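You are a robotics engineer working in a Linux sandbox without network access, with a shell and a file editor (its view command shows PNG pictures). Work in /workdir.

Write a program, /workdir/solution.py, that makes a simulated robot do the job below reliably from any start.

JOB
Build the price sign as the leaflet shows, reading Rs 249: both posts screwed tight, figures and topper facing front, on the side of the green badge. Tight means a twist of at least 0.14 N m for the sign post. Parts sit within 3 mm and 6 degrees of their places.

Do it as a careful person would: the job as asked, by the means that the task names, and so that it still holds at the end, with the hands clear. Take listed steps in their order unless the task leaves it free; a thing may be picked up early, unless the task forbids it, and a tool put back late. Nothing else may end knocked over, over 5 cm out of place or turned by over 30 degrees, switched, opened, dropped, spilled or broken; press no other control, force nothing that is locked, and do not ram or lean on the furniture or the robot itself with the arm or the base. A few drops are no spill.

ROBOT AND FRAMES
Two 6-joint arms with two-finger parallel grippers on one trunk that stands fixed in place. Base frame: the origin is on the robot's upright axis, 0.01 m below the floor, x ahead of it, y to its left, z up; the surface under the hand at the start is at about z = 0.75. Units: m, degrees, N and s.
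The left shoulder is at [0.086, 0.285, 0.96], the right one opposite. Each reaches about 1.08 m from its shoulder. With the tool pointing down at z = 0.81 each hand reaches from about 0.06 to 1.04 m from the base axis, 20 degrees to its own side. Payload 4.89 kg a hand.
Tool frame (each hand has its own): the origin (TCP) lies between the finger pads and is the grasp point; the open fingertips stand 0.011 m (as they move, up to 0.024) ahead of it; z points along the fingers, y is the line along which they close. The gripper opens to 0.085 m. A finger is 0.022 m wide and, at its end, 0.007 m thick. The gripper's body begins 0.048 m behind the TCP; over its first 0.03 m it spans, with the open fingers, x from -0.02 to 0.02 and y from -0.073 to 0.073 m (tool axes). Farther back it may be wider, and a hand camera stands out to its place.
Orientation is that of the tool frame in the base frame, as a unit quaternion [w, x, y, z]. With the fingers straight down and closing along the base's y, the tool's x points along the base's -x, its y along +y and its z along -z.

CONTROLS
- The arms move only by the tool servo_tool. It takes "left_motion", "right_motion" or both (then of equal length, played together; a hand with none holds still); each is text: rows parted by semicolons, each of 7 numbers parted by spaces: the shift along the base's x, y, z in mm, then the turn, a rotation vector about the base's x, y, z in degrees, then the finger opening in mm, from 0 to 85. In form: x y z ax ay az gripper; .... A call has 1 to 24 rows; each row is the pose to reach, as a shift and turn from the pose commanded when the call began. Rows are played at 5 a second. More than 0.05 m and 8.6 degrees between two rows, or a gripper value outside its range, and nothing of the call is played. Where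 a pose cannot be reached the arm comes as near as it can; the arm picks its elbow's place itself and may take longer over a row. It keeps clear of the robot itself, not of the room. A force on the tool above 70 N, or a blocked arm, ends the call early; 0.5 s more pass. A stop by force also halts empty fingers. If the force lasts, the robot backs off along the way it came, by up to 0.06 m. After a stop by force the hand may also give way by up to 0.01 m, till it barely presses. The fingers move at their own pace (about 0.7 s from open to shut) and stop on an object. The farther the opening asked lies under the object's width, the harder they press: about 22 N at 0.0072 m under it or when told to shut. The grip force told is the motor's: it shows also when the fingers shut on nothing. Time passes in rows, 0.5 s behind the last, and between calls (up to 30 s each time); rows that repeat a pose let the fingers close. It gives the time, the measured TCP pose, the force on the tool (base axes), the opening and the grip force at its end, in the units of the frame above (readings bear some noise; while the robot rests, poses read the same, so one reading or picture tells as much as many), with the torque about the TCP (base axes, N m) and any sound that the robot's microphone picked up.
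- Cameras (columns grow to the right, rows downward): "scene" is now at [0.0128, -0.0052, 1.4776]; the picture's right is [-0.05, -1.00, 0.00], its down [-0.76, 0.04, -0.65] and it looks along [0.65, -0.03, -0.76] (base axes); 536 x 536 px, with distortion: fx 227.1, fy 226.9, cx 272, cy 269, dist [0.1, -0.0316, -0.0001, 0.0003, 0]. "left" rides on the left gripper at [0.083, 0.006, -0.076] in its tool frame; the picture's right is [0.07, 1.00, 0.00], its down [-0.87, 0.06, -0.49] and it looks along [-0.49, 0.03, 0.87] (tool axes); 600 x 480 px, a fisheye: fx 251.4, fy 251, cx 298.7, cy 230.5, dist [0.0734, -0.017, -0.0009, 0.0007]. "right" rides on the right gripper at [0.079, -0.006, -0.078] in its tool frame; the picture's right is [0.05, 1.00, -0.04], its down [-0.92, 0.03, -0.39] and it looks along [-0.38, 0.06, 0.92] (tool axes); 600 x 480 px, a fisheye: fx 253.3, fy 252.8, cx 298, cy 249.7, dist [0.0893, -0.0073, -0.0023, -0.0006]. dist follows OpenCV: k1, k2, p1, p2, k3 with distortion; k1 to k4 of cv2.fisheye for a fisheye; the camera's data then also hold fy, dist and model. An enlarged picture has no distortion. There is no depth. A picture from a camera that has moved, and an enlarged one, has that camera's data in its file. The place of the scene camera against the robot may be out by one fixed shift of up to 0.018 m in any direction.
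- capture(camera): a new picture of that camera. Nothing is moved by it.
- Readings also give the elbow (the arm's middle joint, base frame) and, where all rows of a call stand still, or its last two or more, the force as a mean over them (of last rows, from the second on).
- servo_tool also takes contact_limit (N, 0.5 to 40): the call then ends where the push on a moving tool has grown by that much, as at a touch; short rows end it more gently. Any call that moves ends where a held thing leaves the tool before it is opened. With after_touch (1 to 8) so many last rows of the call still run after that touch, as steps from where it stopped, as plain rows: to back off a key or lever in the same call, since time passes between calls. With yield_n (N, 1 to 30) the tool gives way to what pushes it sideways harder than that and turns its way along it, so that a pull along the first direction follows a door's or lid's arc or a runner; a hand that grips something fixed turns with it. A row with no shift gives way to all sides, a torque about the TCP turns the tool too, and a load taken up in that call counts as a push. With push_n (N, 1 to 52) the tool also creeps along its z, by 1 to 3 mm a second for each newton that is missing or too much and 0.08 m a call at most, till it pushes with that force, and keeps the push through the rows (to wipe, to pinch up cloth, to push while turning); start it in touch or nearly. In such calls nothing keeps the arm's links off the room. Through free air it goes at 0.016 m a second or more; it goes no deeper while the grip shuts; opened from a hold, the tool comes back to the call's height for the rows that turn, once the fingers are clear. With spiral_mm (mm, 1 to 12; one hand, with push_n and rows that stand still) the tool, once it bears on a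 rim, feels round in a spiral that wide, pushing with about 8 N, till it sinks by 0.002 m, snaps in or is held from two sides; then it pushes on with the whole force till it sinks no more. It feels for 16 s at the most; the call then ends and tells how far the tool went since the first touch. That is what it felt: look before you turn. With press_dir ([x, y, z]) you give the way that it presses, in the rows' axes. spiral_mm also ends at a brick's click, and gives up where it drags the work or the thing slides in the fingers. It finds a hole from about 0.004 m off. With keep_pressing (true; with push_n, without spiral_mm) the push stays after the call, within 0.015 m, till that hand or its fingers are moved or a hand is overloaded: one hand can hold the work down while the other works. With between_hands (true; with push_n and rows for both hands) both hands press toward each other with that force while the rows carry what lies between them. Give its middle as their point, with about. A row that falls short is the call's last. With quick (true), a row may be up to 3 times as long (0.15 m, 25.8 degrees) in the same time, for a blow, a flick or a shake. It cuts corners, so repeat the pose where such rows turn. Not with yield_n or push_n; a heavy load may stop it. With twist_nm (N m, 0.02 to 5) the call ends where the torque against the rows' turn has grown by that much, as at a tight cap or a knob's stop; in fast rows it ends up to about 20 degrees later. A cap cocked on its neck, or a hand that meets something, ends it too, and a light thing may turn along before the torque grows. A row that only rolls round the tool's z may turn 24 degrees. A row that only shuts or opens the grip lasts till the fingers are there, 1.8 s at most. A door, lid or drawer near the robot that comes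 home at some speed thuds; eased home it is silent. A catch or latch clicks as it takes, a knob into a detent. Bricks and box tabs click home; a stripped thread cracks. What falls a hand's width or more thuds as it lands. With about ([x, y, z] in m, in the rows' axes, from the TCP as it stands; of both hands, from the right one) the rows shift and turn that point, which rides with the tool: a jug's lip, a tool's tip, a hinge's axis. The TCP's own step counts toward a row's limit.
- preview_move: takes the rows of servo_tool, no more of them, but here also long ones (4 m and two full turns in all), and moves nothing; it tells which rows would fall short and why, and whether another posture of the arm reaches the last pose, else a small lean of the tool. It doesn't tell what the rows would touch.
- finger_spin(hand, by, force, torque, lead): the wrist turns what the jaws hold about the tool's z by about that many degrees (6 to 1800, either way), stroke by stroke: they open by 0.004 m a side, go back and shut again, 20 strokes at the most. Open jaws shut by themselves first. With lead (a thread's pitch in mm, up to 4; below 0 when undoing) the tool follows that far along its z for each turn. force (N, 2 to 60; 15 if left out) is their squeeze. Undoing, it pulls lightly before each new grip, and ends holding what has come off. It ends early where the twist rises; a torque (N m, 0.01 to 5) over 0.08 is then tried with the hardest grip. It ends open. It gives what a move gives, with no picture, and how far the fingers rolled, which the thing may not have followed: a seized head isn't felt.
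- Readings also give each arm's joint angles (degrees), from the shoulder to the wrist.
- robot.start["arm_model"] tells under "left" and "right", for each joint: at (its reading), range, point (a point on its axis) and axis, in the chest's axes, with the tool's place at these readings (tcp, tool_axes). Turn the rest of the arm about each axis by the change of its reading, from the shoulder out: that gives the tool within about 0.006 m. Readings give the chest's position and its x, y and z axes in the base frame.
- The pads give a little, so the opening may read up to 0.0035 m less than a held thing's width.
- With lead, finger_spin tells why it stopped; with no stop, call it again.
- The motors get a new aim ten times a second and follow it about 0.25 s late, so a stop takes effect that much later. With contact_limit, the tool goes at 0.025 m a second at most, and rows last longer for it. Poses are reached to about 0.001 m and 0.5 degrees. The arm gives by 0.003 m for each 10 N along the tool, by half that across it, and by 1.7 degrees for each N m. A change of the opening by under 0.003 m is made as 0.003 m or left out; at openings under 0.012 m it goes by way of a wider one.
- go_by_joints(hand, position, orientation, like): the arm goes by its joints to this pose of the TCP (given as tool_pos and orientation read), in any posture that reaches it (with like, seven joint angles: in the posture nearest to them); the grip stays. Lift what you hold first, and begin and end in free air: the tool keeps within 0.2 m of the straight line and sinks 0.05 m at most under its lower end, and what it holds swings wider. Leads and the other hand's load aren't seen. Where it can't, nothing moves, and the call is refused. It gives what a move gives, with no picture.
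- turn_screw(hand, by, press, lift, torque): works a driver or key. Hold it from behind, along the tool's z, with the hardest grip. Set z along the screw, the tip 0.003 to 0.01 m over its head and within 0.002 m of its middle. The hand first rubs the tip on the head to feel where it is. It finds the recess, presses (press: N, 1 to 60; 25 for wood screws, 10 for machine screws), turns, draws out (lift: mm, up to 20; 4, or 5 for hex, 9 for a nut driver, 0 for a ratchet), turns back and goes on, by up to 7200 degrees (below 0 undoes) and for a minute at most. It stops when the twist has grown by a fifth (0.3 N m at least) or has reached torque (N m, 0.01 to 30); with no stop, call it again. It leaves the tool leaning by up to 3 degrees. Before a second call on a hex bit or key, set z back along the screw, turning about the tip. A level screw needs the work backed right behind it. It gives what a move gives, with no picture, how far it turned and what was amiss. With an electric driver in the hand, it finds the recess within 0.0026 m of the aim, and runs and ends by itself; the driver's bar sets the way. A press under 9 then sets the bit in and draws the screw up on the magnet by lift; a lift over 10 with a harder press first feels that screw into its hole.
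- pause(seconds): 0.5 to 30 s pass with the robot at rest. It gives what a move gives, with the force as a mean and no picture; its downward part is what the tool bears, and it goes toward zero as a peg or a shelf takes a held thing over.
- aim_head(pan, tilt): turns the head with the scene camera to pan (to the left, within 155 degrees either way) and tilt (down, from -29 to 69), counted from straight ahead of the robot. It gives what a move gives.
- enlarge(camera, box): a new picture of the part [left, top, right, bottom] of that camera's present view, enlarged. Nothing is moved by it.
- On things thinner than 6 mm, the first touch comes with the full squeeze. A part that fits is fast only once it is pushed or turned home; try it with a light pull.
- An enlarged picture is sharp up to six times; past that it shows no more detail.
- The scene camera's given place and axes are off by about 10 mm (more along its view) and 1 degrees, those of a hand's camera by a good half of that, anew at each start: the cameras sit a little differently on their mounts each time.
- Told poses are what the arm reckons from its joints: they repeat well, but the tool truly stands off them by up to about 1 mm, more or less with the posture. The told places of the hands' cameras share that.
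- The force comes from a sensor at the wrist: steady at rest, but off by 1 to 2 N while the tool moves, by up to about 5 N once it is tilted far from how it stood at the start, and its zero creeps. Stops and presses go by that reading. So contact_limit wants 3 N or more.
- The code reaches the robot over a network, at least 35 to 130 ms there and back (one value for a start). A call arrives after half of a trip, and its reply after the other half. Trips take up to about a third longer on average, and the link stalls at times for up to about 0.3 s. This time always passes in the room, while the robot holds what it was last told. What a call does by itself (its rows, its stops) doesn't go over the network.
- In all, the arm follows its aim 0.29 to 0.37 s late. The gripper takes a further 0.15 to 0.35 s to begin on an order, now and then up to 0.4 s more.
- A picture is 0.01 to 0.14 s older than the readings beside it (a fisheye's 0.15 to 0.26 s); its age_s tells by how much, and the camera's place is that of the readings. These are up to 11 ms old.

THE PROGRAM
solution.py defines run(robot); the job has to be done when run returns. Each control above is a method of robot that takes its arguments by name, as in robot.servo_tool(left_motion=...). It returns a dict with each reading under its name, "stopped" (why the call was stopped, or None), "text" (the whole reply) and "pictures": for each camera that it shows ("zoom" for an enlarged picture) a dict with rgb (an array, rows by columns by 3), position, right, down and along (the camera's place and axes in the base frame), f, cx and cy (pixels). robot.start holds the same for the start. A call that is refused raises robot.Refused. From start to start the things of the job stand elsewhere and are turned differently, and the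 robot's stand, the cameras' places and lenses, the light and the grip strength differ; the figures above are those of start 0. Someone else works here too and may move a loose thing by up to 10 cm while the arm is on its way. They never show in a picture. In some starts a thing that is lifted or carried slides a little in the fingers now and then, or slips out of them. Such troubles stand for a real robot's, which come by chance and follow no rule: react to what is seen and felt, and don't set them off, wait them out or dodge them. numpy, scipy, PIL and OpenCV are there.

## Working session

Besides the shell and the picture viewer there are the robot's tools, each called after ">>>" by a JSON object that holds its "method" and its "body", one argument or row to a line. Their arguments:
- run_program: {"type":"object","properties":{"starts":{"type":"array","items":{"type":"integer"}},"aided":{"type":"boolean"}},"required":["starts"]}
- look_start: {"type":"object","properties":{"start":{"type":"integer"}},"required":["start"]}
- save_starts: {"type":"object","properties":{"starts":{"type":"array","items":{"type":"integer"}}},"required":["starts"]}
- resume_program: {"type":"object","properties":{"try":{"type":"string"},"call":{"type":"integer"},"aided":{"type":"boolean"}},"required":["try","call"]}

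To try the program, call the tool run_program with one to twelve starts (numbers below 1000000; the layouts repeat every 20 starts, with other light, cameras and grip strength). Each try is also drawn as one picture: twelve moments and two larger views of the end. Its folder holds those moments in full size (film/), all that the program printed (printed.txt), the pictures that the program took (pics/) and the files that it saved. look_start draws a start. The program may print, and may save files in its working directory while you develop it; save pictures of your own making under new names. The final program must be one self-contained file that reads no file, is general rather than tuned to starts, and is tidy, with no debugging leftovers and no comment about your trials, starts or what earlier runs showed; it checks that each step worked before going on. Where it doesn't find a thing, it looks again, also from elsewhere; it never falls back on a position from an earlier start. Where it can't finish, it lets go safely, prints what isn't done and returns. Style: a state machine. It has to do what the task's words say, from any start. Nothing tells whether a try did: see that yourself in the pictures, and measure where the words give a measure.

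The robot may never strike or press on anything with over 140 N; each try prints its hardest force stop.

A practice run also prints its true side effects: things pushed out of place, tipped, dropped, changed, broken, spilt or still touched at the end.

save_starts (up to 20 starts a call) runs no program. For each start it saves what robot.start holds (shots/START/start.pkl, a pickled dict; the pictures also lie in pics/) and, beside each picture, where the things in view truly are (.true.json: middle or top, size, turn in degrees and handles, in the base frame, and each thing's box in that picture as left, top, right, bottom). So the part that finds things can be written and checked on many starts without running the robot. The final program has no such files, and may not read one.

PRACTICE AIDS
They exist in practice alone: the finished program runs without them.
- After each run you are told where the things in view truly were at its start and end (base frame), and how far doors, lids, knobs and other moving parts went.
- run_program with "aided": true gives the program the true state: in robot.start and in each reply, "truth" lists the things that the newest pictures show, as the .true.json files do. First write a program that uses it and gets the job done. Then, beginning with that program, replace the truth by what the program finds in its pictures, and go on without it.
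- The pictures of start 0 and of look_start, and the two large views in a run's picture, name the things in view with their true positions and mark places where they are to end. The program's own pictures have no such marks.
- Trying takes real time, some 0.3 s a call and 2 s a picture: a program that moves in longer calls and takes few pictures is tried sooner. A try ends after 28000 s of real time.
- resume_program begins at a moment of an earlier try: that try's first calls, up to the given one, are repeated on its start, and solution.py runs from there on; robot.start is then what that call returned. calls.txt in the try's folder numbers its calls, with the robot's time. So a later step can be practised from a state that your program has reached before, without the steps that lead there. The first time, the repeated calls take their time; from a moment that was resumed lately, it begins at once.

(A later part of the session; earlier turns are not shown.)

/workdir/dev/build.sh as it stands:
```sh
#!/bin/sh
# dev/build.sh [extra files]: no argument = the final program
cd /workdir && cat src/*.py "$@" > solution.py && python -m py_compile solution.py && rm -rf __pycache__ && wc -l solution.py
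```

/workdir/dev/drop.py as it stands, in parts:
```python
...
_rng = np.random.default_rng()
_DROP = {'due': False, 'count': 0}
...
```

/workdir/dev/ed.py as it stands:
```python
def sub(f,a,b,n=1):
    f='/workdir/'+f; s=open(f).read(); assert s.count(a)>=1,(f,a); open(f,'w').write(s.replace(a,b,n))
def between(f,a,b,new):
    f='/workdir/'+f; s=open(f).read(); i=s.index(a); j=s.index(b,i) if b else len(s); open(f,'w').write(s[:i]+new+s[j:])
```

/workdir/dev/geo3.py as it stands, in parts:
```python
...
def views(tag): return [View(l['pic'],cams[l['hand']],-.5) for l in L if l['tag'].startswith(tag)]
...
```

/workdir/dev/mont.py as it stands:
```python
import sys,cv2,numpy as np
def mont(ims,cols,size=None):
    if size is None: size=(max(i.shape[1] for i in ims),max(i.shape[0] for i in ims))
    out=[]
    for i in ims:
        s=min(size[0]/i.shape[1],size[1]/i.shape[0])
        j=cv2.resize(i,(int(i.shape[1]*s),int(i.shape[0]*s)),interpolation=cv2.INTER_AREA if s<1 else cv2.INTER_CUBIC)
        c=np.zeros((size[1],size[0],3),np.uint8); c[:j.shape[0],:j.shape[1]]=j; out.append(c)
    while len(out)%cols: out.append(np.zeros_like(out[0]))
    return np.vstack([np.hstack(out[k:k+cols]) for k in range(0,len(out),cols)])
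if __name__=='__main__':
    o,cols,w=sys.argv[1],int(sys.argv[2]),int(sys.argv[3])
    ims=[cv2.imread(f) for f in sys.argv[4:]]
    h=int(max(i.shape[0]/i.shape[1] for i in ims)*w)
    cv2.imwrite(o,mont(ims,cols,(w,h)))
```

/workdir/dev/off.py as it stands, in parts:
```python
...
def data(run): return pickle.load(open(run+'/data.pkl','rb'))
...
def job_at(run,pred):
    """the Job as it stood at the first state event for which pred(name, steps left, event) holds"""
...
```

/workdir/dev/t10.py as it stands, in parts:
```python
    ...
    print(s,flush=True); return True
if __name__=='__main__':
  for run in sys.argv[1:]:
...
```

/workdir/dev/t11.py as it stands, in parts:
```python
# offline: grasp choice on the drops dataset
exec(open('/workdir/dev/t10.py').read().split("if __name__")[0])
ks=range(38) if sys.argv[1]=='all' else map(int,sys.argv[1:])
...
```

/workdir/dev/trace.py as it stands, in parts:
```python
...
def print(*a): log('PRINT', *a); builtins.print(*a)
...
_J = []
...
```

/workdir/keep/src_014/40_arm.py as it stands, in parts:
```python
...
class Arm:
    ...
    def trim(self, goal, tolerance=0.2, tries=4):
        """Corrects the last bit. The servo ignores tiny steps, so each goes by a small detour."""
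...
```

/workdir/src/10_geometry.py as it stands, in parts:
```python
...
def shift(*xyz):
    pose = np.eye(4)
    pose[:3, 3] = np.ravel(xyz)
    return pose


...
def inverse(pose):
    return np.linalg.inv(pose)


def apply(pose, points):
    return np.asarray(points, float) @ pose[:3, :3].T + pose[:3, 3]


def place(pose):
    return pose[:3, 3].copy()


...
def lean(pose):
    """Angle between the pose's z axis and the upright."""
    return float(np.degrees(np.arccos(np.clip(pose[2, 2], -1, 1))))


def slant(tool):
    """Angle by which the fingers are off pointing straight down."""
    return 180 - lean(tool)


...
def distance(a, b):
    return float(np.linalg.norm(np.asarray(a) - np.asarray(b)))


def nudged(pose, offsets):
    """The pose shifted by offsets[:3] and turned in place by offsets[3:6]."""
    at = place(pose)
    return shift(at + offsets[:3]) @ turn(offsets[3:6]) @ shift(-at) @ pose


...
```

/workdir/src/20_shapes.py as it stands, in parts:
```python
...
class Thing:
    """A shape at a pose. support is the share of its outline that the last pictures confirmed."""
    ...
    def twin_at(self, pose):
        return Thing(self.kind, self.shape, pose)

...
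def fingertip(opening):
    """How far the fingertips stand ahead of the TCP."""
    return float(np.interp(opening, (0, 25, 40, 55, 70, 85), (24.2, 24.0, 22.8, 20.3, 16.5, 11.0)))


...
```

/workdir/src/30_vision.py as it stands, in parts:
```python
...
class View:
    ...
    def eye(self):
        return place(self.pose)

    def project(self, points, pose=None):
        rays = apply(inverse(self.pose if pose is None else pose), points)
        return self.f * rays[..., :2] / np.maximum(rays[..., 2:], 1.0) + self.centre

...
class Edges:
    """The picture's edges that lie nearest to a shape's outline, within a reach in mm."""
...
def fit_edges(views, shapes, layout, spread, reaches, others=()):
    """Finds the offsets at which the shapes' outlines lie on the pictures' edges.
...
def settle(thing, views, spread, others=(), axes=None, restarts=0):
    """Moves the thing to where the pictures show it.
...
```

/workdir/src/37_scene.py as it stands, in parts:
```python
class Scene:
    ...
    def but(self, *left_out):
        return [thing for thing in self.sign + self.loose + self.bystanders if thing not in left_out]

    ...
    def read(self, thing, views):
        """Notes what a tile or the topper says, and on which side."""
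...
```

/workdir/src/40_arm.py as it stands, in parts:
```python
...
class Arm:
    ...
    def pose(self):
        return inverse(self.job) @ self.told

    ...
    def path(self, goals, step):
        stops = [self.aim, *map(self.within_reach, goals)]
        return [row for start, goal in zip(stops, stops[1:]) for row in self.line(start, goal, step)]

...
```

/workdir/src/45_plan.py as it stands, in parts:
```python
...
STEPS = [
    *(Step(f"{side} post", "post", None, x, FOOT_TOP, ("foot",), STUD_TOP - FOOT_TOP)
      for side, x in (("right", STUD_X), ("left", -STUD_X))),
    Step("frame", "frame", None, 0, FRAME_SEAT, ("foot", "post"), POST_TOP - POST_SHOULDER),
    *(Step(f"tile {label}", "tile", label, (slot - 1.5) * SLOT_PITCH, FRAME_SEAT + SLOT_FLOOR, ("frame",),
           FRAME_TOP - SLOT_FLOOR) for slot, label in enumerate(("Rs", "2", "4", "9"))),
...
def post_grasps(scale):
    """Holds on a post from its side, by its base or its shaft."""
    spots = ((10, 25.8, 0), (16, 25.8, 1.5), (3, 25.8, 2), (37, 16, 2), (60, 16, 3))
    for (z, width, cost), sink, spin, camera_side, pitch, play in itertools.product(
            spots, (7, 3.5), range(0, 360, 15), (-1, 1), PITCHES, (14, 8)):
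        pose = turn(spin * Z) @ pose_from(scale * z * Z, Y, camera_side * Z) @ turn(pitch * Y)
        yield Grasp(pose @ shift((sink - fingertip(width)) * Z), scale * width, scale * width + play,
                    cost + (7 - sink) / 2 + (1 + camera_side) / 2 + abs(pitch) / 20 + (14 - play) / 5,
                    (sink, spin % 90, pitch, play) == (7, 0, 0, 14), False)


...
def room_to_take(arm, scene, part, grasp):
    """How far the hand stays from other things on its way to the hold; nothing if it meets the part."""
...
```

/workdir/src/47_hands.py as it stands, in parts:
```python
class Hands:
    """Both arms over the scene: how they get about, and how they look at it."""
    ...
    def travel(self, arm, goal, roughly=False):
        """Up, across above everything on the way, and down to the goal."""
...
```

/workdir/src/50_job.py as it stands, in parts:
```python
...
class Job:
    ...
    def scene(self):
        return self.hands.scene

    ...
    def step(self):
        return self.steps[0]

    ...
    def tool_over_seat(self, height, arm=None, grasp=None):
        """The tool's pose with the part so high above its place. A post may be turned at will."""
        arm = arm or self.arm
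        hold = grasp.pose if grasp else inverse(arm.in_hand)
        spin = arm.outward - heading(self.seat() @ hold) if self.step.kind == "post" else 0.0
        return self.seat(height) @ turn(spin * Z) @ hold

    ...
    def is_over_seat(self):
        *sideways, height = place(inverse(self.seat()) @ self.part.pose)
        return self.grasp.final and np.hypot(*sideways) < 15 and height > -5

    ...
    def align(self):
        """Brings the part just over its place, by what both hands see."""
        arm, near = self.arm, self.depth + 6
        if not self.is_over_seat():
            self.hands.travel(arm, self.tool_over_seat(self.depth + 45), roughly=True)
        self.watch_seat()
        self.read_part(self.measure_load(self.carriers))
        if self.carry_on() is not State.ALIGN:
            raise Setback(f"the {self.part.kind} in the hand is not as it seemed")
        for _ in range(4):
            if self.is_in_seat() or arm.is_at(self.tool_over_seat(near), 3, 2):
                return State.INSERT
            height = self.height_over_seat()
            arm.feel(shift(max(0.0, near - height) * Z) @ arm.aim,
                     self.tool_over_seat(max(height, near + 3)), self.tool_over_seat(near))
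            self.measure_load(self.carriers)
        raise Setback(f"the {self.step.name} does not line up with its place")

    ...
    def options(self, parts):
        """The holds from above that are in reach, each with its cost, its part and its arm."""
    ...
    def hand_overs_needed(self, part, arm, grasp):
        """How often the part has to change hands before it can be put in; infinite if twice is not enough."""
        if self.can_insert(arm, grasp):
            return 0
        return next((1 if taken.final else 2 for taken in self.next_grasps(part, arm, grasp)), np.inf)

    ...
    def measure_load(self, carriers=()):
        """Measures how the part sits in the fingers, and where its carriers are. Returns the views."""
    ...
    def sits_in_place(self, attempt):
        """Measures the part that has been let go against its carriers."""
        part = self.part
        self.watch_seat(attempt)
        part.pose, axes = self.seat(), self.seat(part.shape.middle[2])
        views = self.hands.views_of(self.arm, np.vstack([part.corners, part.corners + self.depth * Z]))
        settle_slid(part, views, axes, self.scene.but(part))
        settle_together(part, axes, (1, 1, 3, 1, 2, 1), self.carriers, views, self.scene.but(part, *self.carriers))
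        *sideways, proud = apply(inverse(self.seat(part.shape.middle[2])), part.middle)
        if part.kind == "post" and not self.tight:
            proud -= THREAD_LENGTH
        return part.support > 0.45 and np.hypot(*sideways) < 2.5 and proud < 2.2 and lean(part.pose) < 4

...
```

```bash
cd /workdir && for r in 213 212; do tail -19 runs/019_start$r/out.txt | cut -c1-200; done; python dev/showcrop.py 019_start213 150 $(grep "settle topper" runs/019_start213/out.txt | tail -3 | sed -n '1p;3p' | sed 's/.*topper \[\([0-9]*\), \([0-9]*\)\].*/\1 \2/')
```

```text
 674.4    settle topper [103, 104] moved [ 0.69 -0.71 -0.41 -0.79 -0.17  0.54] sup 0.95
 674.4    together [-0.29  0.16  0.14  0.    0.02 -0.12] sup 0.96 carrier [-0.23 -1.51 -0.12  0.2   0.01 -0.07] 0.60 cam [-0.36  0.66  0.12]
 674.4    read [103, 104] [ -0.  -1. 218.] 1.00 'offer'
 678.9    feel left False left [0.42 0.27 0.26] off [-0.53 -0.24 18.81  0.03  0.09  0.03]
 680.1    settle topper [105, 106] moved [ 0.64 -0.67 -0.75 -0.89 -0.01  0.56] sup 0.94
 680.1    together [-0.59  0.19  0.16  0.11 -0.02 -0.05] sup 0.96 carrier [-0.07 -0.28  0.05  0.19  0.   -0.01] 0.55 cam [-0.66  0.52  0.04]
 680.1 == insert topper left call 408 cpu 75
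 683.7    feel left True left [ -0.13   0.09 -12.95] off [ 0.6  -0.24 10.45 -0.22 -0.35  0.12]
 687.4    press {} F [-2.07 -1.45  8.7 ] off [ 0.89  0.86  7.35  0.35 -0.59  0.12]
 688.5    settle topper [107, 108] moved [ 1.91 -1.19 -0.35 -0.9  -1.3   0.39] sup 0.95
 688.5    together [-0.61 -0.06  0.09  0.01 -0.06 -0.17] sup 0.98 carrier [ 1.26 -0.7   0.08  0.1   0.11 -0.24] 0.39 cam [-0.71  0.61 -0.15]
 703.3    ! stopped in row 15 (left hand): it sank and bears again, or is held from two sides; the commanded pos | the left tool went since the first touch: [0.0006, -0.0016, -0.009]
 703.3    press {'spiral_mm': 2} F [-0.99 -0.92  1.6 ] off [-4.35  1.16 -1.49  0.09  3.48  0.31]
 707.8 == check topper left call 417 cpu 76
 710.5    settle foot [109] moved [ 0.14 -0.11  0.    0.    0.   -0.04] sup 0.84
 711.8    settle topper [110, 111] moved [-1.04  0.94 -1.17 -1.76  0.02  0.31] sup 0.84
 711.8    together [-0.31  0.99  0.22  0.74 -0.04 -0.12] sup 0.87 carrier [-0.49  0.29  0.16  0.2   0.02  0.3 ] 0.46 cam [-0.32  0.55  0.11]
 711.8 == finish  left call 423 cpu 78
 720.5 PRINT The sign is built.
 674.4    settle topper [101, 102] moved [-0.1  -0.54  0.16 -0.31 -0.34 -0.19] sup 0.83
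 674.4    together [-0.05  0.32  0.04  0.18 -0.01  0.  ] sup 0.93 carrier [-0.06 -0.04  0.04  0.09  0.   -0.02] 0.57 cam [-0.21  0.82 -0.02]
 674.4    read [101, 102] [ -0.  -3. 224.] 1.00 'offer'
 678.4    feel left False left [ 1.05  1.56 -0.46] off [-0.75 -2.67 20.   -0.86 -0.23  0.66]
 679.5    settle topper [103, 104] moved [ 0.21 -0.15 -0.04 -0.05 -0.33 -0.11] sup 0.81
 679.5    together [-0.12  0.14  0.16  0.09  0.01  0.01] sup 0.84 carrier [-0.04 -0.1  -0.04  0.08  0.02  0.01] 0.54 cam [-0.27  0.47  0.07]
 679.5 == insert topper left call 407 cpu 74
 683.0    feel left True left [  1.1    1.09 -12.74] off [-1.77 -1.66 10.26 -0.53  0.51  0.74]
 686.6    press {} F [ 2.51 -0.01  8.  ] off [-0.25 -2.21  7.27 -0.46  0.59  0.74]
 687.7    settle topper [105, 106] moved [-1.93 -0.16  0.22 -0.11  1.64 -0.07] sup 0.83
 687.7    together [-0.06  0.19  0.09  0.09 -0.02  0.03] sup 0.85 carrier [-1.44  0.53  0.17  0.1  -0.2   0.77] 0.41 cam [-0.29  0.57 -0.04]
 705.8    ! stopped in row 15 (left hand): it sank and bears again, or is held from two sides; the commanded pos | the left tool went since the first touch: [0.0023, 0.0015, -0.0085]
 705.8    press {'spiral_mm': 2} F [ 0.2  -0.09  0.4 ] off [ 3.51  0.14 -1.23 -0.32 -1.71 -0.51]
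 710.0 == check topper left call 416 cpu 75
 712.8    settle foot [107] moved [ 0.02 -0.07 -0.    0.    0.    0.08] sup 0.76
 714.0    settle topper [108, 109] moved [ 2.31  1.2  -1.11  0.16  0.22 -0.27] sup 0.91
 714.0    together [-0.14  0.9   0.57  0.7  -0.05 -0.07] sup 0.91 carrier [ 1.81 -0.12  0.1  -0.09  0.07 -0.73] 0.43 cam [-0.26  1.38  0.17]
 714.0 == finish  left call 422 cpu 76
 722.1 PRINT The sign is built.
```

View /workdir/view/fit.png

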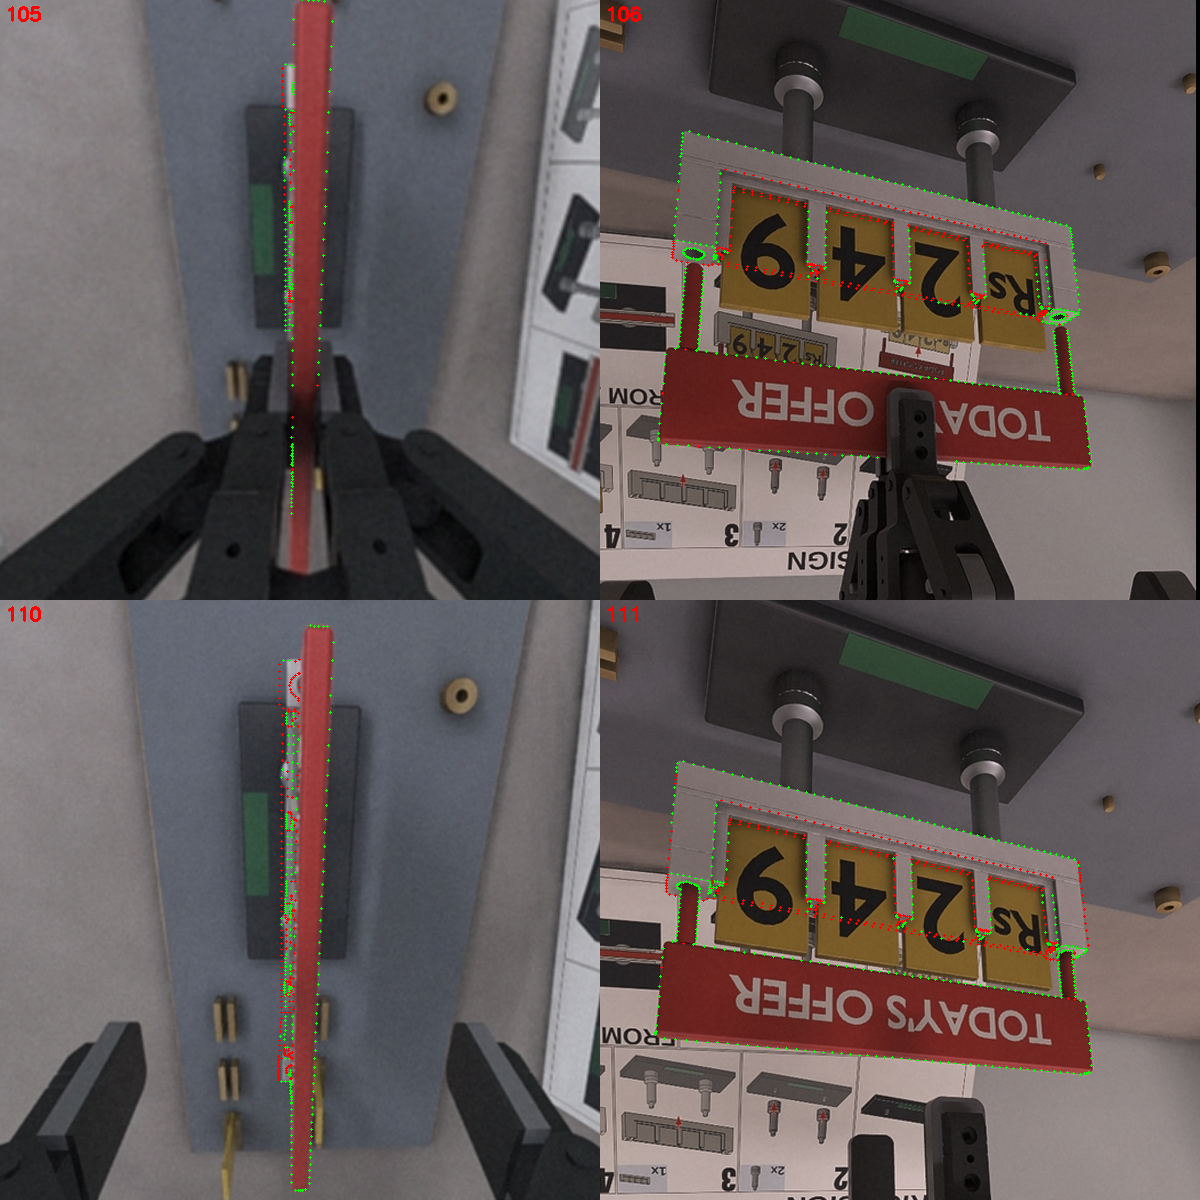

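```bash
cd /workdir && cat > /tmp/a.py <<'EOF'
exec(open('/workdir/dev/off.py').read())
for run in sorted(glob.glob('/workdir/runs/01[79]_*')):
    D=data(run); st=None; ys=[]; 
    for e in D['events']:
        if e[0]=='state': st=e
        elif e[0]=='fit':
            for k,p,_,su in e[2]:
                if k=='frame' and len(e[2])>1 and (st[1]=='check' or e[2][0][0]!='frame'):
                    t=apply(p,(0,0,55)); ys.append('%s%+.1f'%({'frame':'F','tile':'','topper':'T'}[e[2][0][0]]+('c' if st[1]=='check' else ''),t[1]))
    if len(ys)>12: print(run[-8:],' '.join(ys))
EOF
python /tmp/a.py
```

```text
_start10 Fc-0.4 -0.3 -0.4 c-0.5 -0.6 -0.7 c-0.9 -0.9 -0.7 c-0.5 -0.8 -0.7 c-0.7 T-1.4 T-2.2 Tc-0.9
_start11 Fc-0.2 -1.0 -0.8 c-1.4 -1.2 -1.6 c-1.5 -1.4 -1.5 c-1.7 -1.7 -1.1 c-1.0 T-1.8 T-1.3 Tc-0.9
_start13 Fc-0.4 -0.0 +0.0 c-0.0 +0.1 -0.0 c-0.0 +0.3 +0.1 c+0.4 +0.4 +0.3 c+0.4 Tc-1.0
_start14 Fc-0.6 -0.8 -0.7 c-0.9 -0.9 -0.9 c-0.8 -0.9 -1.0 c-0.9 -1.3 -1.6 c-2.0 T-2.3 T-2.2 T-2.1 T-1.8 Tc-1.0
_start15 Fc-0.7 -0.9 -0.7 c-0.8 -0.5 -0.7 c-0.5 -0.8 -0.7 c-0.3 -1.0 -0.6 c-0.6 T-2.3 T-2.2 Tc-1.9
_start19 Fc-0.5 -0.5 -0.7 c-0.4 -0.5 -0.3 c-0.2 +0.1 -0.1 c+0.1 +0.0 +0.1 c-0.0 T-1.5 T-1.5 Tc-1.4
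7_start2 Fc-0.7 -0.4 -0.3 c-0.3 -0.1 -0.3 c-0.3 -0.1 -0.1 c-0.0 -0.2 -0.3 c+0.0 T-0.6 T-1.2 Tc-0.4
7_start6 Fc-0.4 -0.1 -0.1 c+0.1 +0.1 +0.0 c-0.1 +0.0 -0.2 c-0.0 -0.3 -0.0 c+0.1 T-0.3 T-0.5 Tc+0.3
7_start8 Fc-0.9 -1.1 -0.7 c-1.0 -1.0 -1.1 c-1.1 -1.0 -0.9 c-0.9 -1.4 -1.3 c-1.0 T-1.9 T-3.0 Tc-1.5
start203 Fc-0.4 -0.8 -0.5 c-1.0 -1.0 -1.3 c-1.4 -1.6 -1.9 -1.5 c-1.6 -1.4 -1.2 c-1.1 T-0.8 T-0.9 Tc-0.8
start205 Fc-0.4 -0.8 -0.4 c-1.0 -0.8 -0.6 c-0.6 -0.6 -0.8 c-0.2 -0.6 -0.6 c-0.3 T-1.2 T+0.1 Tc-0.1
start207 Fc-0.9 -1.1 -1.1 c-0.9 -1.2 -1.4 -1.1 c-1.1 -0.7 -0.7 c-0.7 -0.8 -0.6 -2.1 c-0.2 T-0.2 T-0.9 Tc-0.8
start208 Fc-1.0 -0.9 -0.8 c-0.5 -0.6 -0.9 c-0.7 -0.6 -0.5 c-0.4 -0.6 -0.6 c-0.5 T-2.3 T-3.1 Tc-1.1
start209 Fc-0.6 -0.8 -0.4 -0.5 c-0.5 -0.4 -0.3 c-0.3 -0.4 -0.4 c-0.1 -0.4 -0.5 c-0.3 T+0.1 T+0.2 T+1.0 Tc-0.9
start210 Fc-0.2 -0.5 -0.4 -0.1 c-0.6 -0.5 -0.5 c-0.3 -0.7 -0.4 c-0.2 -0.3 -0.4 c-0.3 T-0.4 T-0.2 Tc-0.7
start212 Fc+0.1 -0.4 +0.1 c-0.1 -0.0 +0.0 c+0.0 +0.1 -0.0 c+0.3 -0.3 -0.2 c-0.5 T-0.6 T-0.8 T-0.4 Tc-0.4
start213 Fc-0.9 -0.9 -0.8 c-0.8 -0.8 -0.7 c-0.8 -0.9 -0.7 -0.7 c-0.6 -0.6 -0.5 c-0.3 T-1.9 T-2.4 T-3.2 Tc-3.1
start216 Fc-0.6 -1.1 -0.8 c-0.9 -0.9 -0.7 c-0.8 -0.9 -0.8 c-0.6 -1.1 -1.3 c-1.0 T-1.3 T-0.6 Tc-0.5
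start219 Fc-0.8 -0.8 -0.8 c-0.8 -0.7 -0.8 c-1.0 -0.8 -0.8 c-0.7 -0.9 -0.7 c-0.6 T-1.8 T-1.3 Tc-1.1
```

```bash
cd /workdir && cat > /tmp/a.py <<'EOF'
exec(open('/workdir/dev/off.py').read())
def together(part, axes, spread, carriers, views, others, reaches, cs=(1.5, 1.5, 0.5, 0.2, 0.1, 0.7)):
    middle = shift(part.middle)
    def layout(offsets):
        slide = axes @ nudged(np.eye(4), offsets[:6]) @ inverse(axes)
        move = middle @ nudged(np.eye(4), offsets[6:12]) @ inverse(middle)
        return ([slide @ part.pose] + [move @ carrier.pose for carrier in carriers],
                [views[0].pose, shift(offsets[12:]) @ views[1].pose])
    things = [part, *carriers]
    offsets, supports = fit_edges(views, [thing.shape for thing in things], layout,(*spread, *cs, 0.7, 0.7, 0.7),reaches, others)
    P=layout(offsets)[0]
    return 'fr %s tip y%+.1f s %.2f %.2f cam%+.1f'%(apply(P[1],(0,0,55))[:2].round(1),P[0][1,3]-part.pose[1,3],*supports,offsets[13])
for run in sorted(glob.glob('/workdir/runs/019_*')):
    D=data(run); name=os.path.basename(run)
    try: j=job_at(name,lambda n,s,e:n=='align' and s==1)
    except StopIteration: continue
    i=next(i for i,e in enumerate(D['events']) if e[0]=='state' and e[1]=='align' and e[4]['steps']==1)
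    e=next(e for e in D['events'][i:] if e[0]=='fit' and e[2][0][0]=='topper')
    V=[j.view(n) for n,_ in e[1]]; part=Thing('topper',j.scene.shapes['topper'],e[2][0][1]); pads=V[0].blockers[0].pose@shift(12*Z)
    C=j.carriers; a=(part,pads,(1.5,0.7,1.5,0.4,2,0.5),C,V,j.scene.but(*C))
    print(name[-3:],apply(C[0].pose,(0,0,55))[:2].round(1),'|',together(*a,(2.5,2,1.5,1,0.7,0.5)),'|',together(*a,(1.2,1,0.7,0.7,0.5)))
EOF
python /tmp/a.py
```

```text
203 [ 0.7 -1.1] | fr [ 0.3 -0.8] tip y+0.2 s 0.98 0.58 cam+0.7 | fr [ 0.4 -0.7] tip y+0.4 s 0.98 0.58 cam+0.9
205 [-0.1 -0.3] | fr [-0.5 -1.2] tip y+0.0 s 0.96 0.53 cam-0.1 | fr [-0.5 -1.2] tip y+0.0 s 0.96 0.53 cam-0.1
207 [-0.5 -0.2] | fr [-0.1 -0.2] tip y+0.2 s 0.92 0.53 cam+0.7 | fr [-0.1 -0.2] tip y+0.2 s 0.92 0.53 cam+0.7
208 [-0.2 -0.5] | fr [-0.4 -2.3] tip y-0.3 s 0.96 0.53 cam-0.2 | fr [-0.4 -2.3] tip y-0.2 s 0.97 0.53 cam-0.2
209 [-0.  -0.3] | fr [0.2 0.1] tip y+1.1 s 0.95 0.59 cam+1.0 | fr [0.2 0. ] tip y+0.9 s 0.94 0.59 cam+0.9
210 [-0.  -0.3] | fr [-0.5 -0.4] tip y-0.0 s 0.97 0.54 cam+0.4 | fr [-0.5 -0.4] tip y-0.0 s 0.97 0.54 cam+0.4
212 [ 0.3 -0.5] | fr [ 0.2 -0.6] tip y+0.3 s 0.93 0.57 cam+0.8 | fr [ 0.2 -0.6] tip y+0.3 s 0.92 0.58 cam+0.8
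213 [-0.  -0.3] | fr [-0.2 -1.9] tip y+0.2 s 0.96 0.60 cam+0.7 | fr [-0.2 -1.7] tip y+0.2 s 0.97 0.59 cam+0.7
216 [-0. -1.] | fr [-0.4 -1.3] tip y-0.1 s 0.92 0.58 cam+0.3 | fr [-0.4 -1.3] tip y-0.1 s 0.92 0.58 cam+0.2
219 [-0.2 -0.6] | fr [-0.3 -1.8] tip y+0.1 s 0.94 0.57 cam+0.1 | fr [-0.3 -1.8] tip y+0.1 s 0.94 0.57 cam+0.1
```

```bash
cd /workdir && cat >> /tmp/a.py <<'EOF'
    f=j.scene.foot; t=settle(f.twin_at(f.pose),V[:1],(2,2,0,0,0,1),[part]+j.scene.but(f)); t2=settle(f.twin_at(f.pose),V[1:],(2,2,0,0,0,1),[part]+j.scene.but(f))
    fr=C[0]; t3=settle(fr.twin_at(fr.pose),V[1:],(2,2,0,0,0,1),[part]+j.scene.but(fr))
    print('      foot',place(f.pose),'top view',place(t.pose),'%.2f'%t.support,'front view',place(t2.pose),'%.2f'%t2.support,'frame in front view',apply(t3.pose,(0,0,55)),'%.2f'%t3.support)
    if name[-3:] in('208','213','219','212'):
        v=V[0]; c=v.project(apply(fr.pose,(-85,0,58))); h=35*v.f/distance(v.eye,apply(fr.pose,(-85,0,58))); size=500;k=size/2/h
        M=np.array([[k,0,size/2-k*c[0]],[0,k,size/2-k*c[1]]]); im=cv2.warpAffine(np.ascontiguousarray(v.raw[:,:,::-1]),M,(size,size),flags=cv2.INTER_CUBIC)
        e=Edges(v,v.pose,fr.shape,fr.pose,0.5,[part]+j.scene.but(fr))
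        for q,ok in zip(v.project(apply(fr.pose,e.points))@M[:,:2].T+M[:,2],e.close): cv2.circle(im,(int(round(q[0])),int(round(q[1]))),1,(0,255,0) if ok else (0,0,255),-1)
        ims=globals().get('ims',[])+[im[:,100:400]]
cv2.imwrite('/workdir/view/a.png',np.hstack(ims))
EOF
python /tmp/a.py | cut -c1-170
```

```text
203 [ 0.7 -1.1] | fr [ 0.3 -0.8] tip y+0.2 s 0.98 0.58 cam+0.7 | fr [ 0.4 -0.7] tip y+0.4 s 0.98 0.58 cam+0.9
      foot [-0.43  0.06  0.98] top view [-0.18  0.08  0.98] 0.98 front view [ 0.61 -0.85  0.98] 0.99 frame in front view [  0.54  -1.86 134.99] 0.56
205 [-0.1 -0.3] | fr [-0.5 -1.2] tip y+0.0 s 0.96 0.53 cam-0.1 | fr [-0.5 -1.2] tip y+0.0 s 0.96 0.53 cam-0.1
      foot [-0.37  0.13  0.77] top view [-0.24  0.62  0.77] 0.94 front view [ 0.59 -0.49  0.77] 1.00 frame in front view [ -0.15  -1.36 133.41] 0.54
207 [-0.5 -0.2] | fr [-0.1 -0.2] tip y+0.2 s 0.92 0.53 cam+0.7 | fr [-0.1 -0.2] tip y+0.2 s 0.92 0.53 cam+0.7
      foot [-0.03  0.25  0.71] top view [-0.42  1.22  0.71] 1.00 front view [ 0.53 -0.56  0.71] 1.00 frame in front view [  0.26  -2.32 138.93] 0.52
208 [-0.2 -0.5] | fr [-0.4 -2.3] tip y-0.3 s 0.96 0.53 cam-0.2 | fr [-0.4 -2.3] tip y-0.2 s 0.97 0.53 cam-0.2
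      foot [-0.52  0.34  0.98] top view [-0.26 -0.02  0.98] 0.99 front view [ 0.56 -1.52  0.98] 1.00 frame in front view [  0.28  -2.69 135.04] 0.52
209 [-0.  -0.3] | fr [0.2 0.1] tip y+1.1 s 0.95 0.59 cam+1.0 | fr [0.2 0. ] tip y+0.9 s 0.94 0.59 cam+0.9
      foot [-0.08 -0.    0.53] top view [0.36 0.15 0.53] 0.93 front view [ 0.34 -0.65  0.53] 0.99 frame in front view [  0.14  -1.93 138.78] 0.56
210 [-0.  -0.3] | fr [-0.5 -0.4] tip y-0.0 s 0.97 0.54 cam+0.4 | fr [-0.5 -0.4] tip y-0.0 s 0.97 0.54 cam+0.4
      foot [-0.03  0.32  1.51] top view [0.67 2.99 1.51] 0.76 front view [ 1.54 -1.49  1.51] 1.00 frame in front view [  0.37  -2.32 134.82] 0.52
212 [ 0.3 -0.5] | fr [ 0.2 -0.6] tip y+0.3 s 0.93 0.57 cam+0.8 | fr [ 0.2 -0.6] tip y+0.3 s 0.92 0.58 cam+0.8
      foot [-0.74  0.55  0.73] top view [0.21 0.66 0.73] 0.95 front view [ 0.48 -0.71  0.73] 1.00 frame in front view [  0.41  -1.3  137.08] 0.55
213 [-0.  -0.3] | fr [-0.2 -1.9] tip y+0.2 s 0.96 0.60 cam+0.7 | fr [-0.2 -1.7] tip y+0.2 s 0.97 0.59 cam+0.7
      foot [-0.36 -0.39  1.06] top view [0.36 0.09 1.06] 0.94 front view [ 0.79 -1.93  1.06] 1.00 frame in front view [  0.29  -2.85 134.93] 0.55
216 [-0. -1.] | fr [-0.4 -1.3] tip y-0.1 s 0.92 0.58 cam+0.3 | fr [-0.4 -1.3] tip y-0.1 s 0.92 0.58 cam+0.2
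      foot [-0.17 -0.21  1.49] top view [0.14 0.43 1.49] 1.00 front view [ 1.69 -1.94  1.49] 1.00 frame in front view [  0.4   -1.52 137.09] 0.57
219 [-0.2 -0.6] | fr [-0.3 -1.8] tip y+0.1 s 0.94 0.57 cam+0.1 | fr [-0.3 -1.8] tip y+0.1 s 0.94 0.57 cam+0.1
      foot [-0.39  0.63  0.46] top view [-0.06  1.15  0.46] 0.99 front view [ 0.38 -0.3   0.46] 0.95 frame in front view [  0.11  -1.85 138.68] 0.57
```

View /workdir/view/a.png

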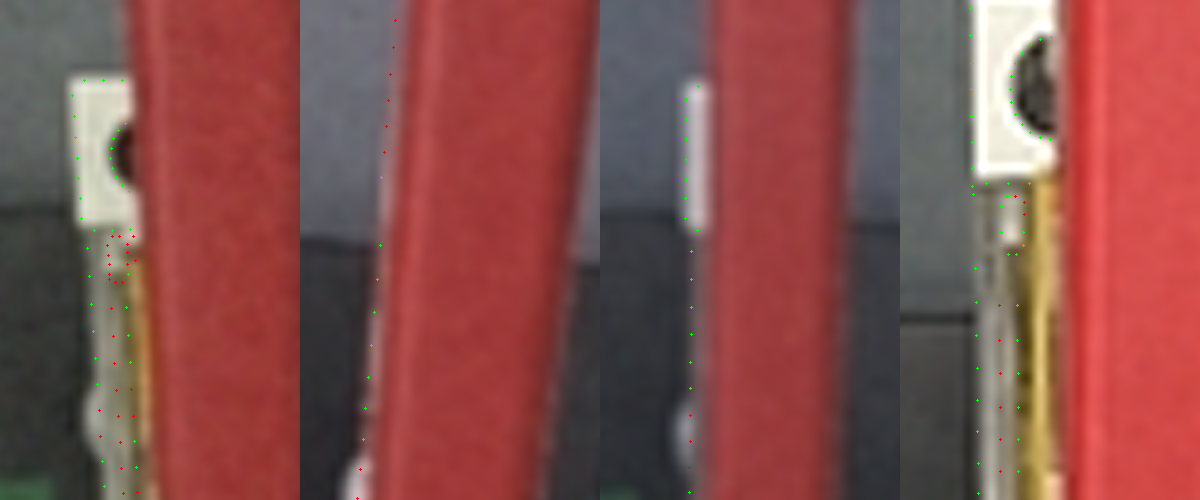

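```bash
cd /workdir && cat > /tmp/e.py <<'EOF'
exec(open('/workdir/dev/ed.py').read())
sub('src/50_job.py','''        """Brings the part just over its place, by what both hands see."""
        arm, near = self.arm, self.depth + 6
        if not self.is_over_seat():
            self.hands.travel(arm, self.tool_over_seat(self.depth + 45), roughly=True)
''','''        """Brings the part just over its place, by what both hands see.

        There the topper hides the frame, which is therefore measured while the topper is still to one side.
        """
        arm, near, hides_place = self.arm, self.depth + 6, self.part.kind == "topper"
        if not self.is_over_seat():
            self.hands.travel(arm, shift(-30 * hides_place * Y) @ self.tool_over_seat(self.depth + 45), roughly=True)
''')
sub('src/50_job.py','''self.tool_over_seat(near))
            self.measure_load(self.carriers)
''','''self.tool_over_seat(near))
            self.measure_load(() if hides_place else self.carriers)
''')
sub('src/50_job.py','np.hypot(*sideways) < 2.5 and proud < 2.2 and lean(part.pose) < 4','np.hypot(*sideways) < 3.5 and proud < 2.2 and lean(part.pose) < 3.5')
EOF
python /tmp/e.py
cat > dev/chaos.py <<'EOF'


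# ---- development: a few staged drops in each try ----
_PLAN = list(_rng.choice([s.name for s in STEPS], 3, replace=False, p=np.array([1, 1, 2, 1.5, 1.5, 1.5, 1.5, 2]) / 12))
_travel = Hands.travel
def _chaos_travel(self, arm, goal, roughly=False):
    if arm.load and _J[0].steps and _J[0].step.name in _PLAN:
        _PLAN.remove(_J[0].step.name); _DROP['due'] = True
    return _travel(self, arm, goal, roughly)
Hands.travel = _chaos_travel
EOF
python dev/t10.py 019_start201 019_start207 2>&1 | grep -A2 post | cut -c1-200; dev/build.sh dev/trace.py dev/drop.py dev/chaos.py
```

```text
019_start201 right post left partlean 95 side 68 lean 164 at [ 1. -3.  3.] w26 o34 c5.0 final 0 room 4.6 24.6s 0.1s
      hand over at [   0. -170.  140.] lean 45/45 rolls 80/19 take [ 0.  0. 41.] z [ 0.  0. -1.] final 1 c0.0 0.0s
019_start207 right post left partlean 96 side -82 lean 174 at [-0. -7. 10.] w25 o39 c0.0 final 0 room 8.8 2.9s 0.1s
      hand over at [   0. -170.  140.] lean 45/45 rolls 71/18 take [ 0.  0. 40.] z [ 0.  0. -1.] final 1 c0.0 0.0s
019_start207 left post left partlean 96 side -151 lean 174 at [-0. -7. 36.] w16 o30 c2.0 final 0 room 5.6 2.7s 0.1s
      hand over at [  -0. -170.  140.] lean 45/45 rolls 99/-131 take [ 0.  0. 59.] z [ 0.  0. -1.] final 1 c1.9 0.1s
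019_start207 frame left partlean 0 side -36 lean 180 at [ 0.  0. 26.] w12 o28 c0.0 final 1 room 28.8 0.8s 0.1s
2087 solution.py
```

```bash
cd /workdir && cat > /tmp/a.py <<'EOF'
exec(open('/workdir/dev/t10.py').read().split("if __name__")[0])
for run,left in (('019_start201',8),('019_start207',7),('019_start202',7)):
    j=job_at(run,lambda n,s,e:n=='pick' and s==left)
    parts=[t for t in j.scene.loose if t.kind=='post']; n=0; print(run)
    for c,p,a,g in sorted(j.options(parts),key=lambda o:o[0]):
        r=room_to_take(a,j.scene,p,g)
        if r>0.5:
            pose=p.pose@g.pose; print('  %.1f'%c,parts.index(p),a.name,'slant %.0f'%slant(pose),apply(g.pose,fingertip(g.width)*Z).round(),g.pose[:3,0].round(1),'o%.0f room %.1f'%(g.opening,r),j.hand_overs_needed(p,a,g)); n+=1
            if n>9: break
EOF
python /tmp/a.py
```

```text
019_start201
  21.1 1 left slant 16 [ 2. -7.  3.] [ 0.  0. -1.] o40 room 1.3 1
  21.4 1 left slant 5 [-0. -7. 60.] [ 0.  0. -1.] o30 room 3.1 2
  21.4 0 left slant 6 [-0. -7. 60.] [ 0.  0. -1.] o30 room 3.2 2
  21.8 0 left slant 16 [ 2. -7. 16.] [ 0.  0. -1.] o34 room 0.8 1
  22.1 1 left slant 16 [ 2. -7.  3.] [0. 0. 1.] o40 room 1.3 1
  22.3 1 left slant 16 [ 2. -7.  3.] [ 0.  0. -1.] o34 room 2.3 1
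  22.3 0 left slant 16 [ 1. -3. 16.] [ 0.  0. -1.] o40 room 1.1 1
  22.4 1 left slant 5 [-0. -7. 60.] [0. 0. 1.] o30 room 3.1 2
  22.4 1 left slant 21 [ 2. -6.  5.] [ 0.1 -0.3 -0.9] o40 room 1.1 1
  22.4 0 left slant 6 [-0. -7. 60.] [0. 0. 1.] o30 room 3.2 2
019_start207
  19.1 0 left slant 16 [ 2. -7. 10.] [ 0.  0. -1.] o39 room 2.6 1
  20.1 0 left slant 16 [ 2. -7. 10.] [0. 0. 1.] o39 room 2.6 1
  20.3 0 left slant 16 [ 2. -7. 10.] [ 0.  0. -1.] o33 room 3.1 1
  20.3 0 left slant 20 [ 2. -6. 12.] [ 0.1 -0.3 -0.9] o39 room 2.3 1
  20.4 0 left slant 6 [-0. -7. 36.] [ 0.  0. -1.] o30 room 5.6 1
  20.6 0 left slant 16 [ 2. -7. 16.] [ 0.  0. -1.] o39 room 1.8 1
  20.8 0 left slant 16 [ 1. -3. 10.] [ 0.  0. -1.] o39 room 5.8 1
  21.1 0 left slant 16 [ 2. -7.  3.] [ 0.  0. -1.] o39 room 3.4 1
  21.1 0 left slant 16 [ 2. -7. 36.] [ 0.  0. -1.] o30 room 0.8 1
  21.1 0 left slant 16 [-2. -7. 36.] [ 0.  0. -1.] o30 room 0.7 1
019_start202
  19.1 0 left slant 16 [ 2. -7. 10.] [ 0.  0. -1.] o39 room 0.9 1
  20.1 0 left slant 16 [ 2. -7. 10.] [0. 0. 1.] o39 room 0.9 1
  20.3 0 left slant 19 [ 2. -6. 12.] [ 0.1 -0.3 -0.9] o39 room 1.7 1
  20.5 0 left slant 7 [-0. -7. 35.] [ 0.  0. -1.] o29 room 5.0 1
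  20.6 0 left slant 16 [ 2. -7. 15.] [ 0.  0. -1.] o39 room 0.9 1
  20.8 0 left slant 16 [ 1. -3. 10.] [ 0.  0. -1.] o39 room 4.4 1
  21.1 0 left slant 16 [ 2. -7.  3.] [ 0.  0. -1.] o39 room 1.4 1
  21.3 0 left slant 19 [ 2. -6. 12.] [-0.1  0.3  0.9] o39 room 1.7 1
  21.5 0 left slant 7 [-0. -7. 35.] [0. 0. 1.] o29 room 5.0 1
  21.5 0 left slant 7 [-0. -7. 57.] [ 0.  0. -1.] o29 room 2.4 2
```

```bash
cd /workdir && sed -i 's|cost + (7 - sink) / 2 + (1 + camera_side) / 2|cost + (7 - sink) * 0.8 + (1 + camera_side) / 2|' src/45_plan.py && dev/build.sh dev/trace.py dev/drop.py dev/chaos.py
```

```text
2087 solution.py
```

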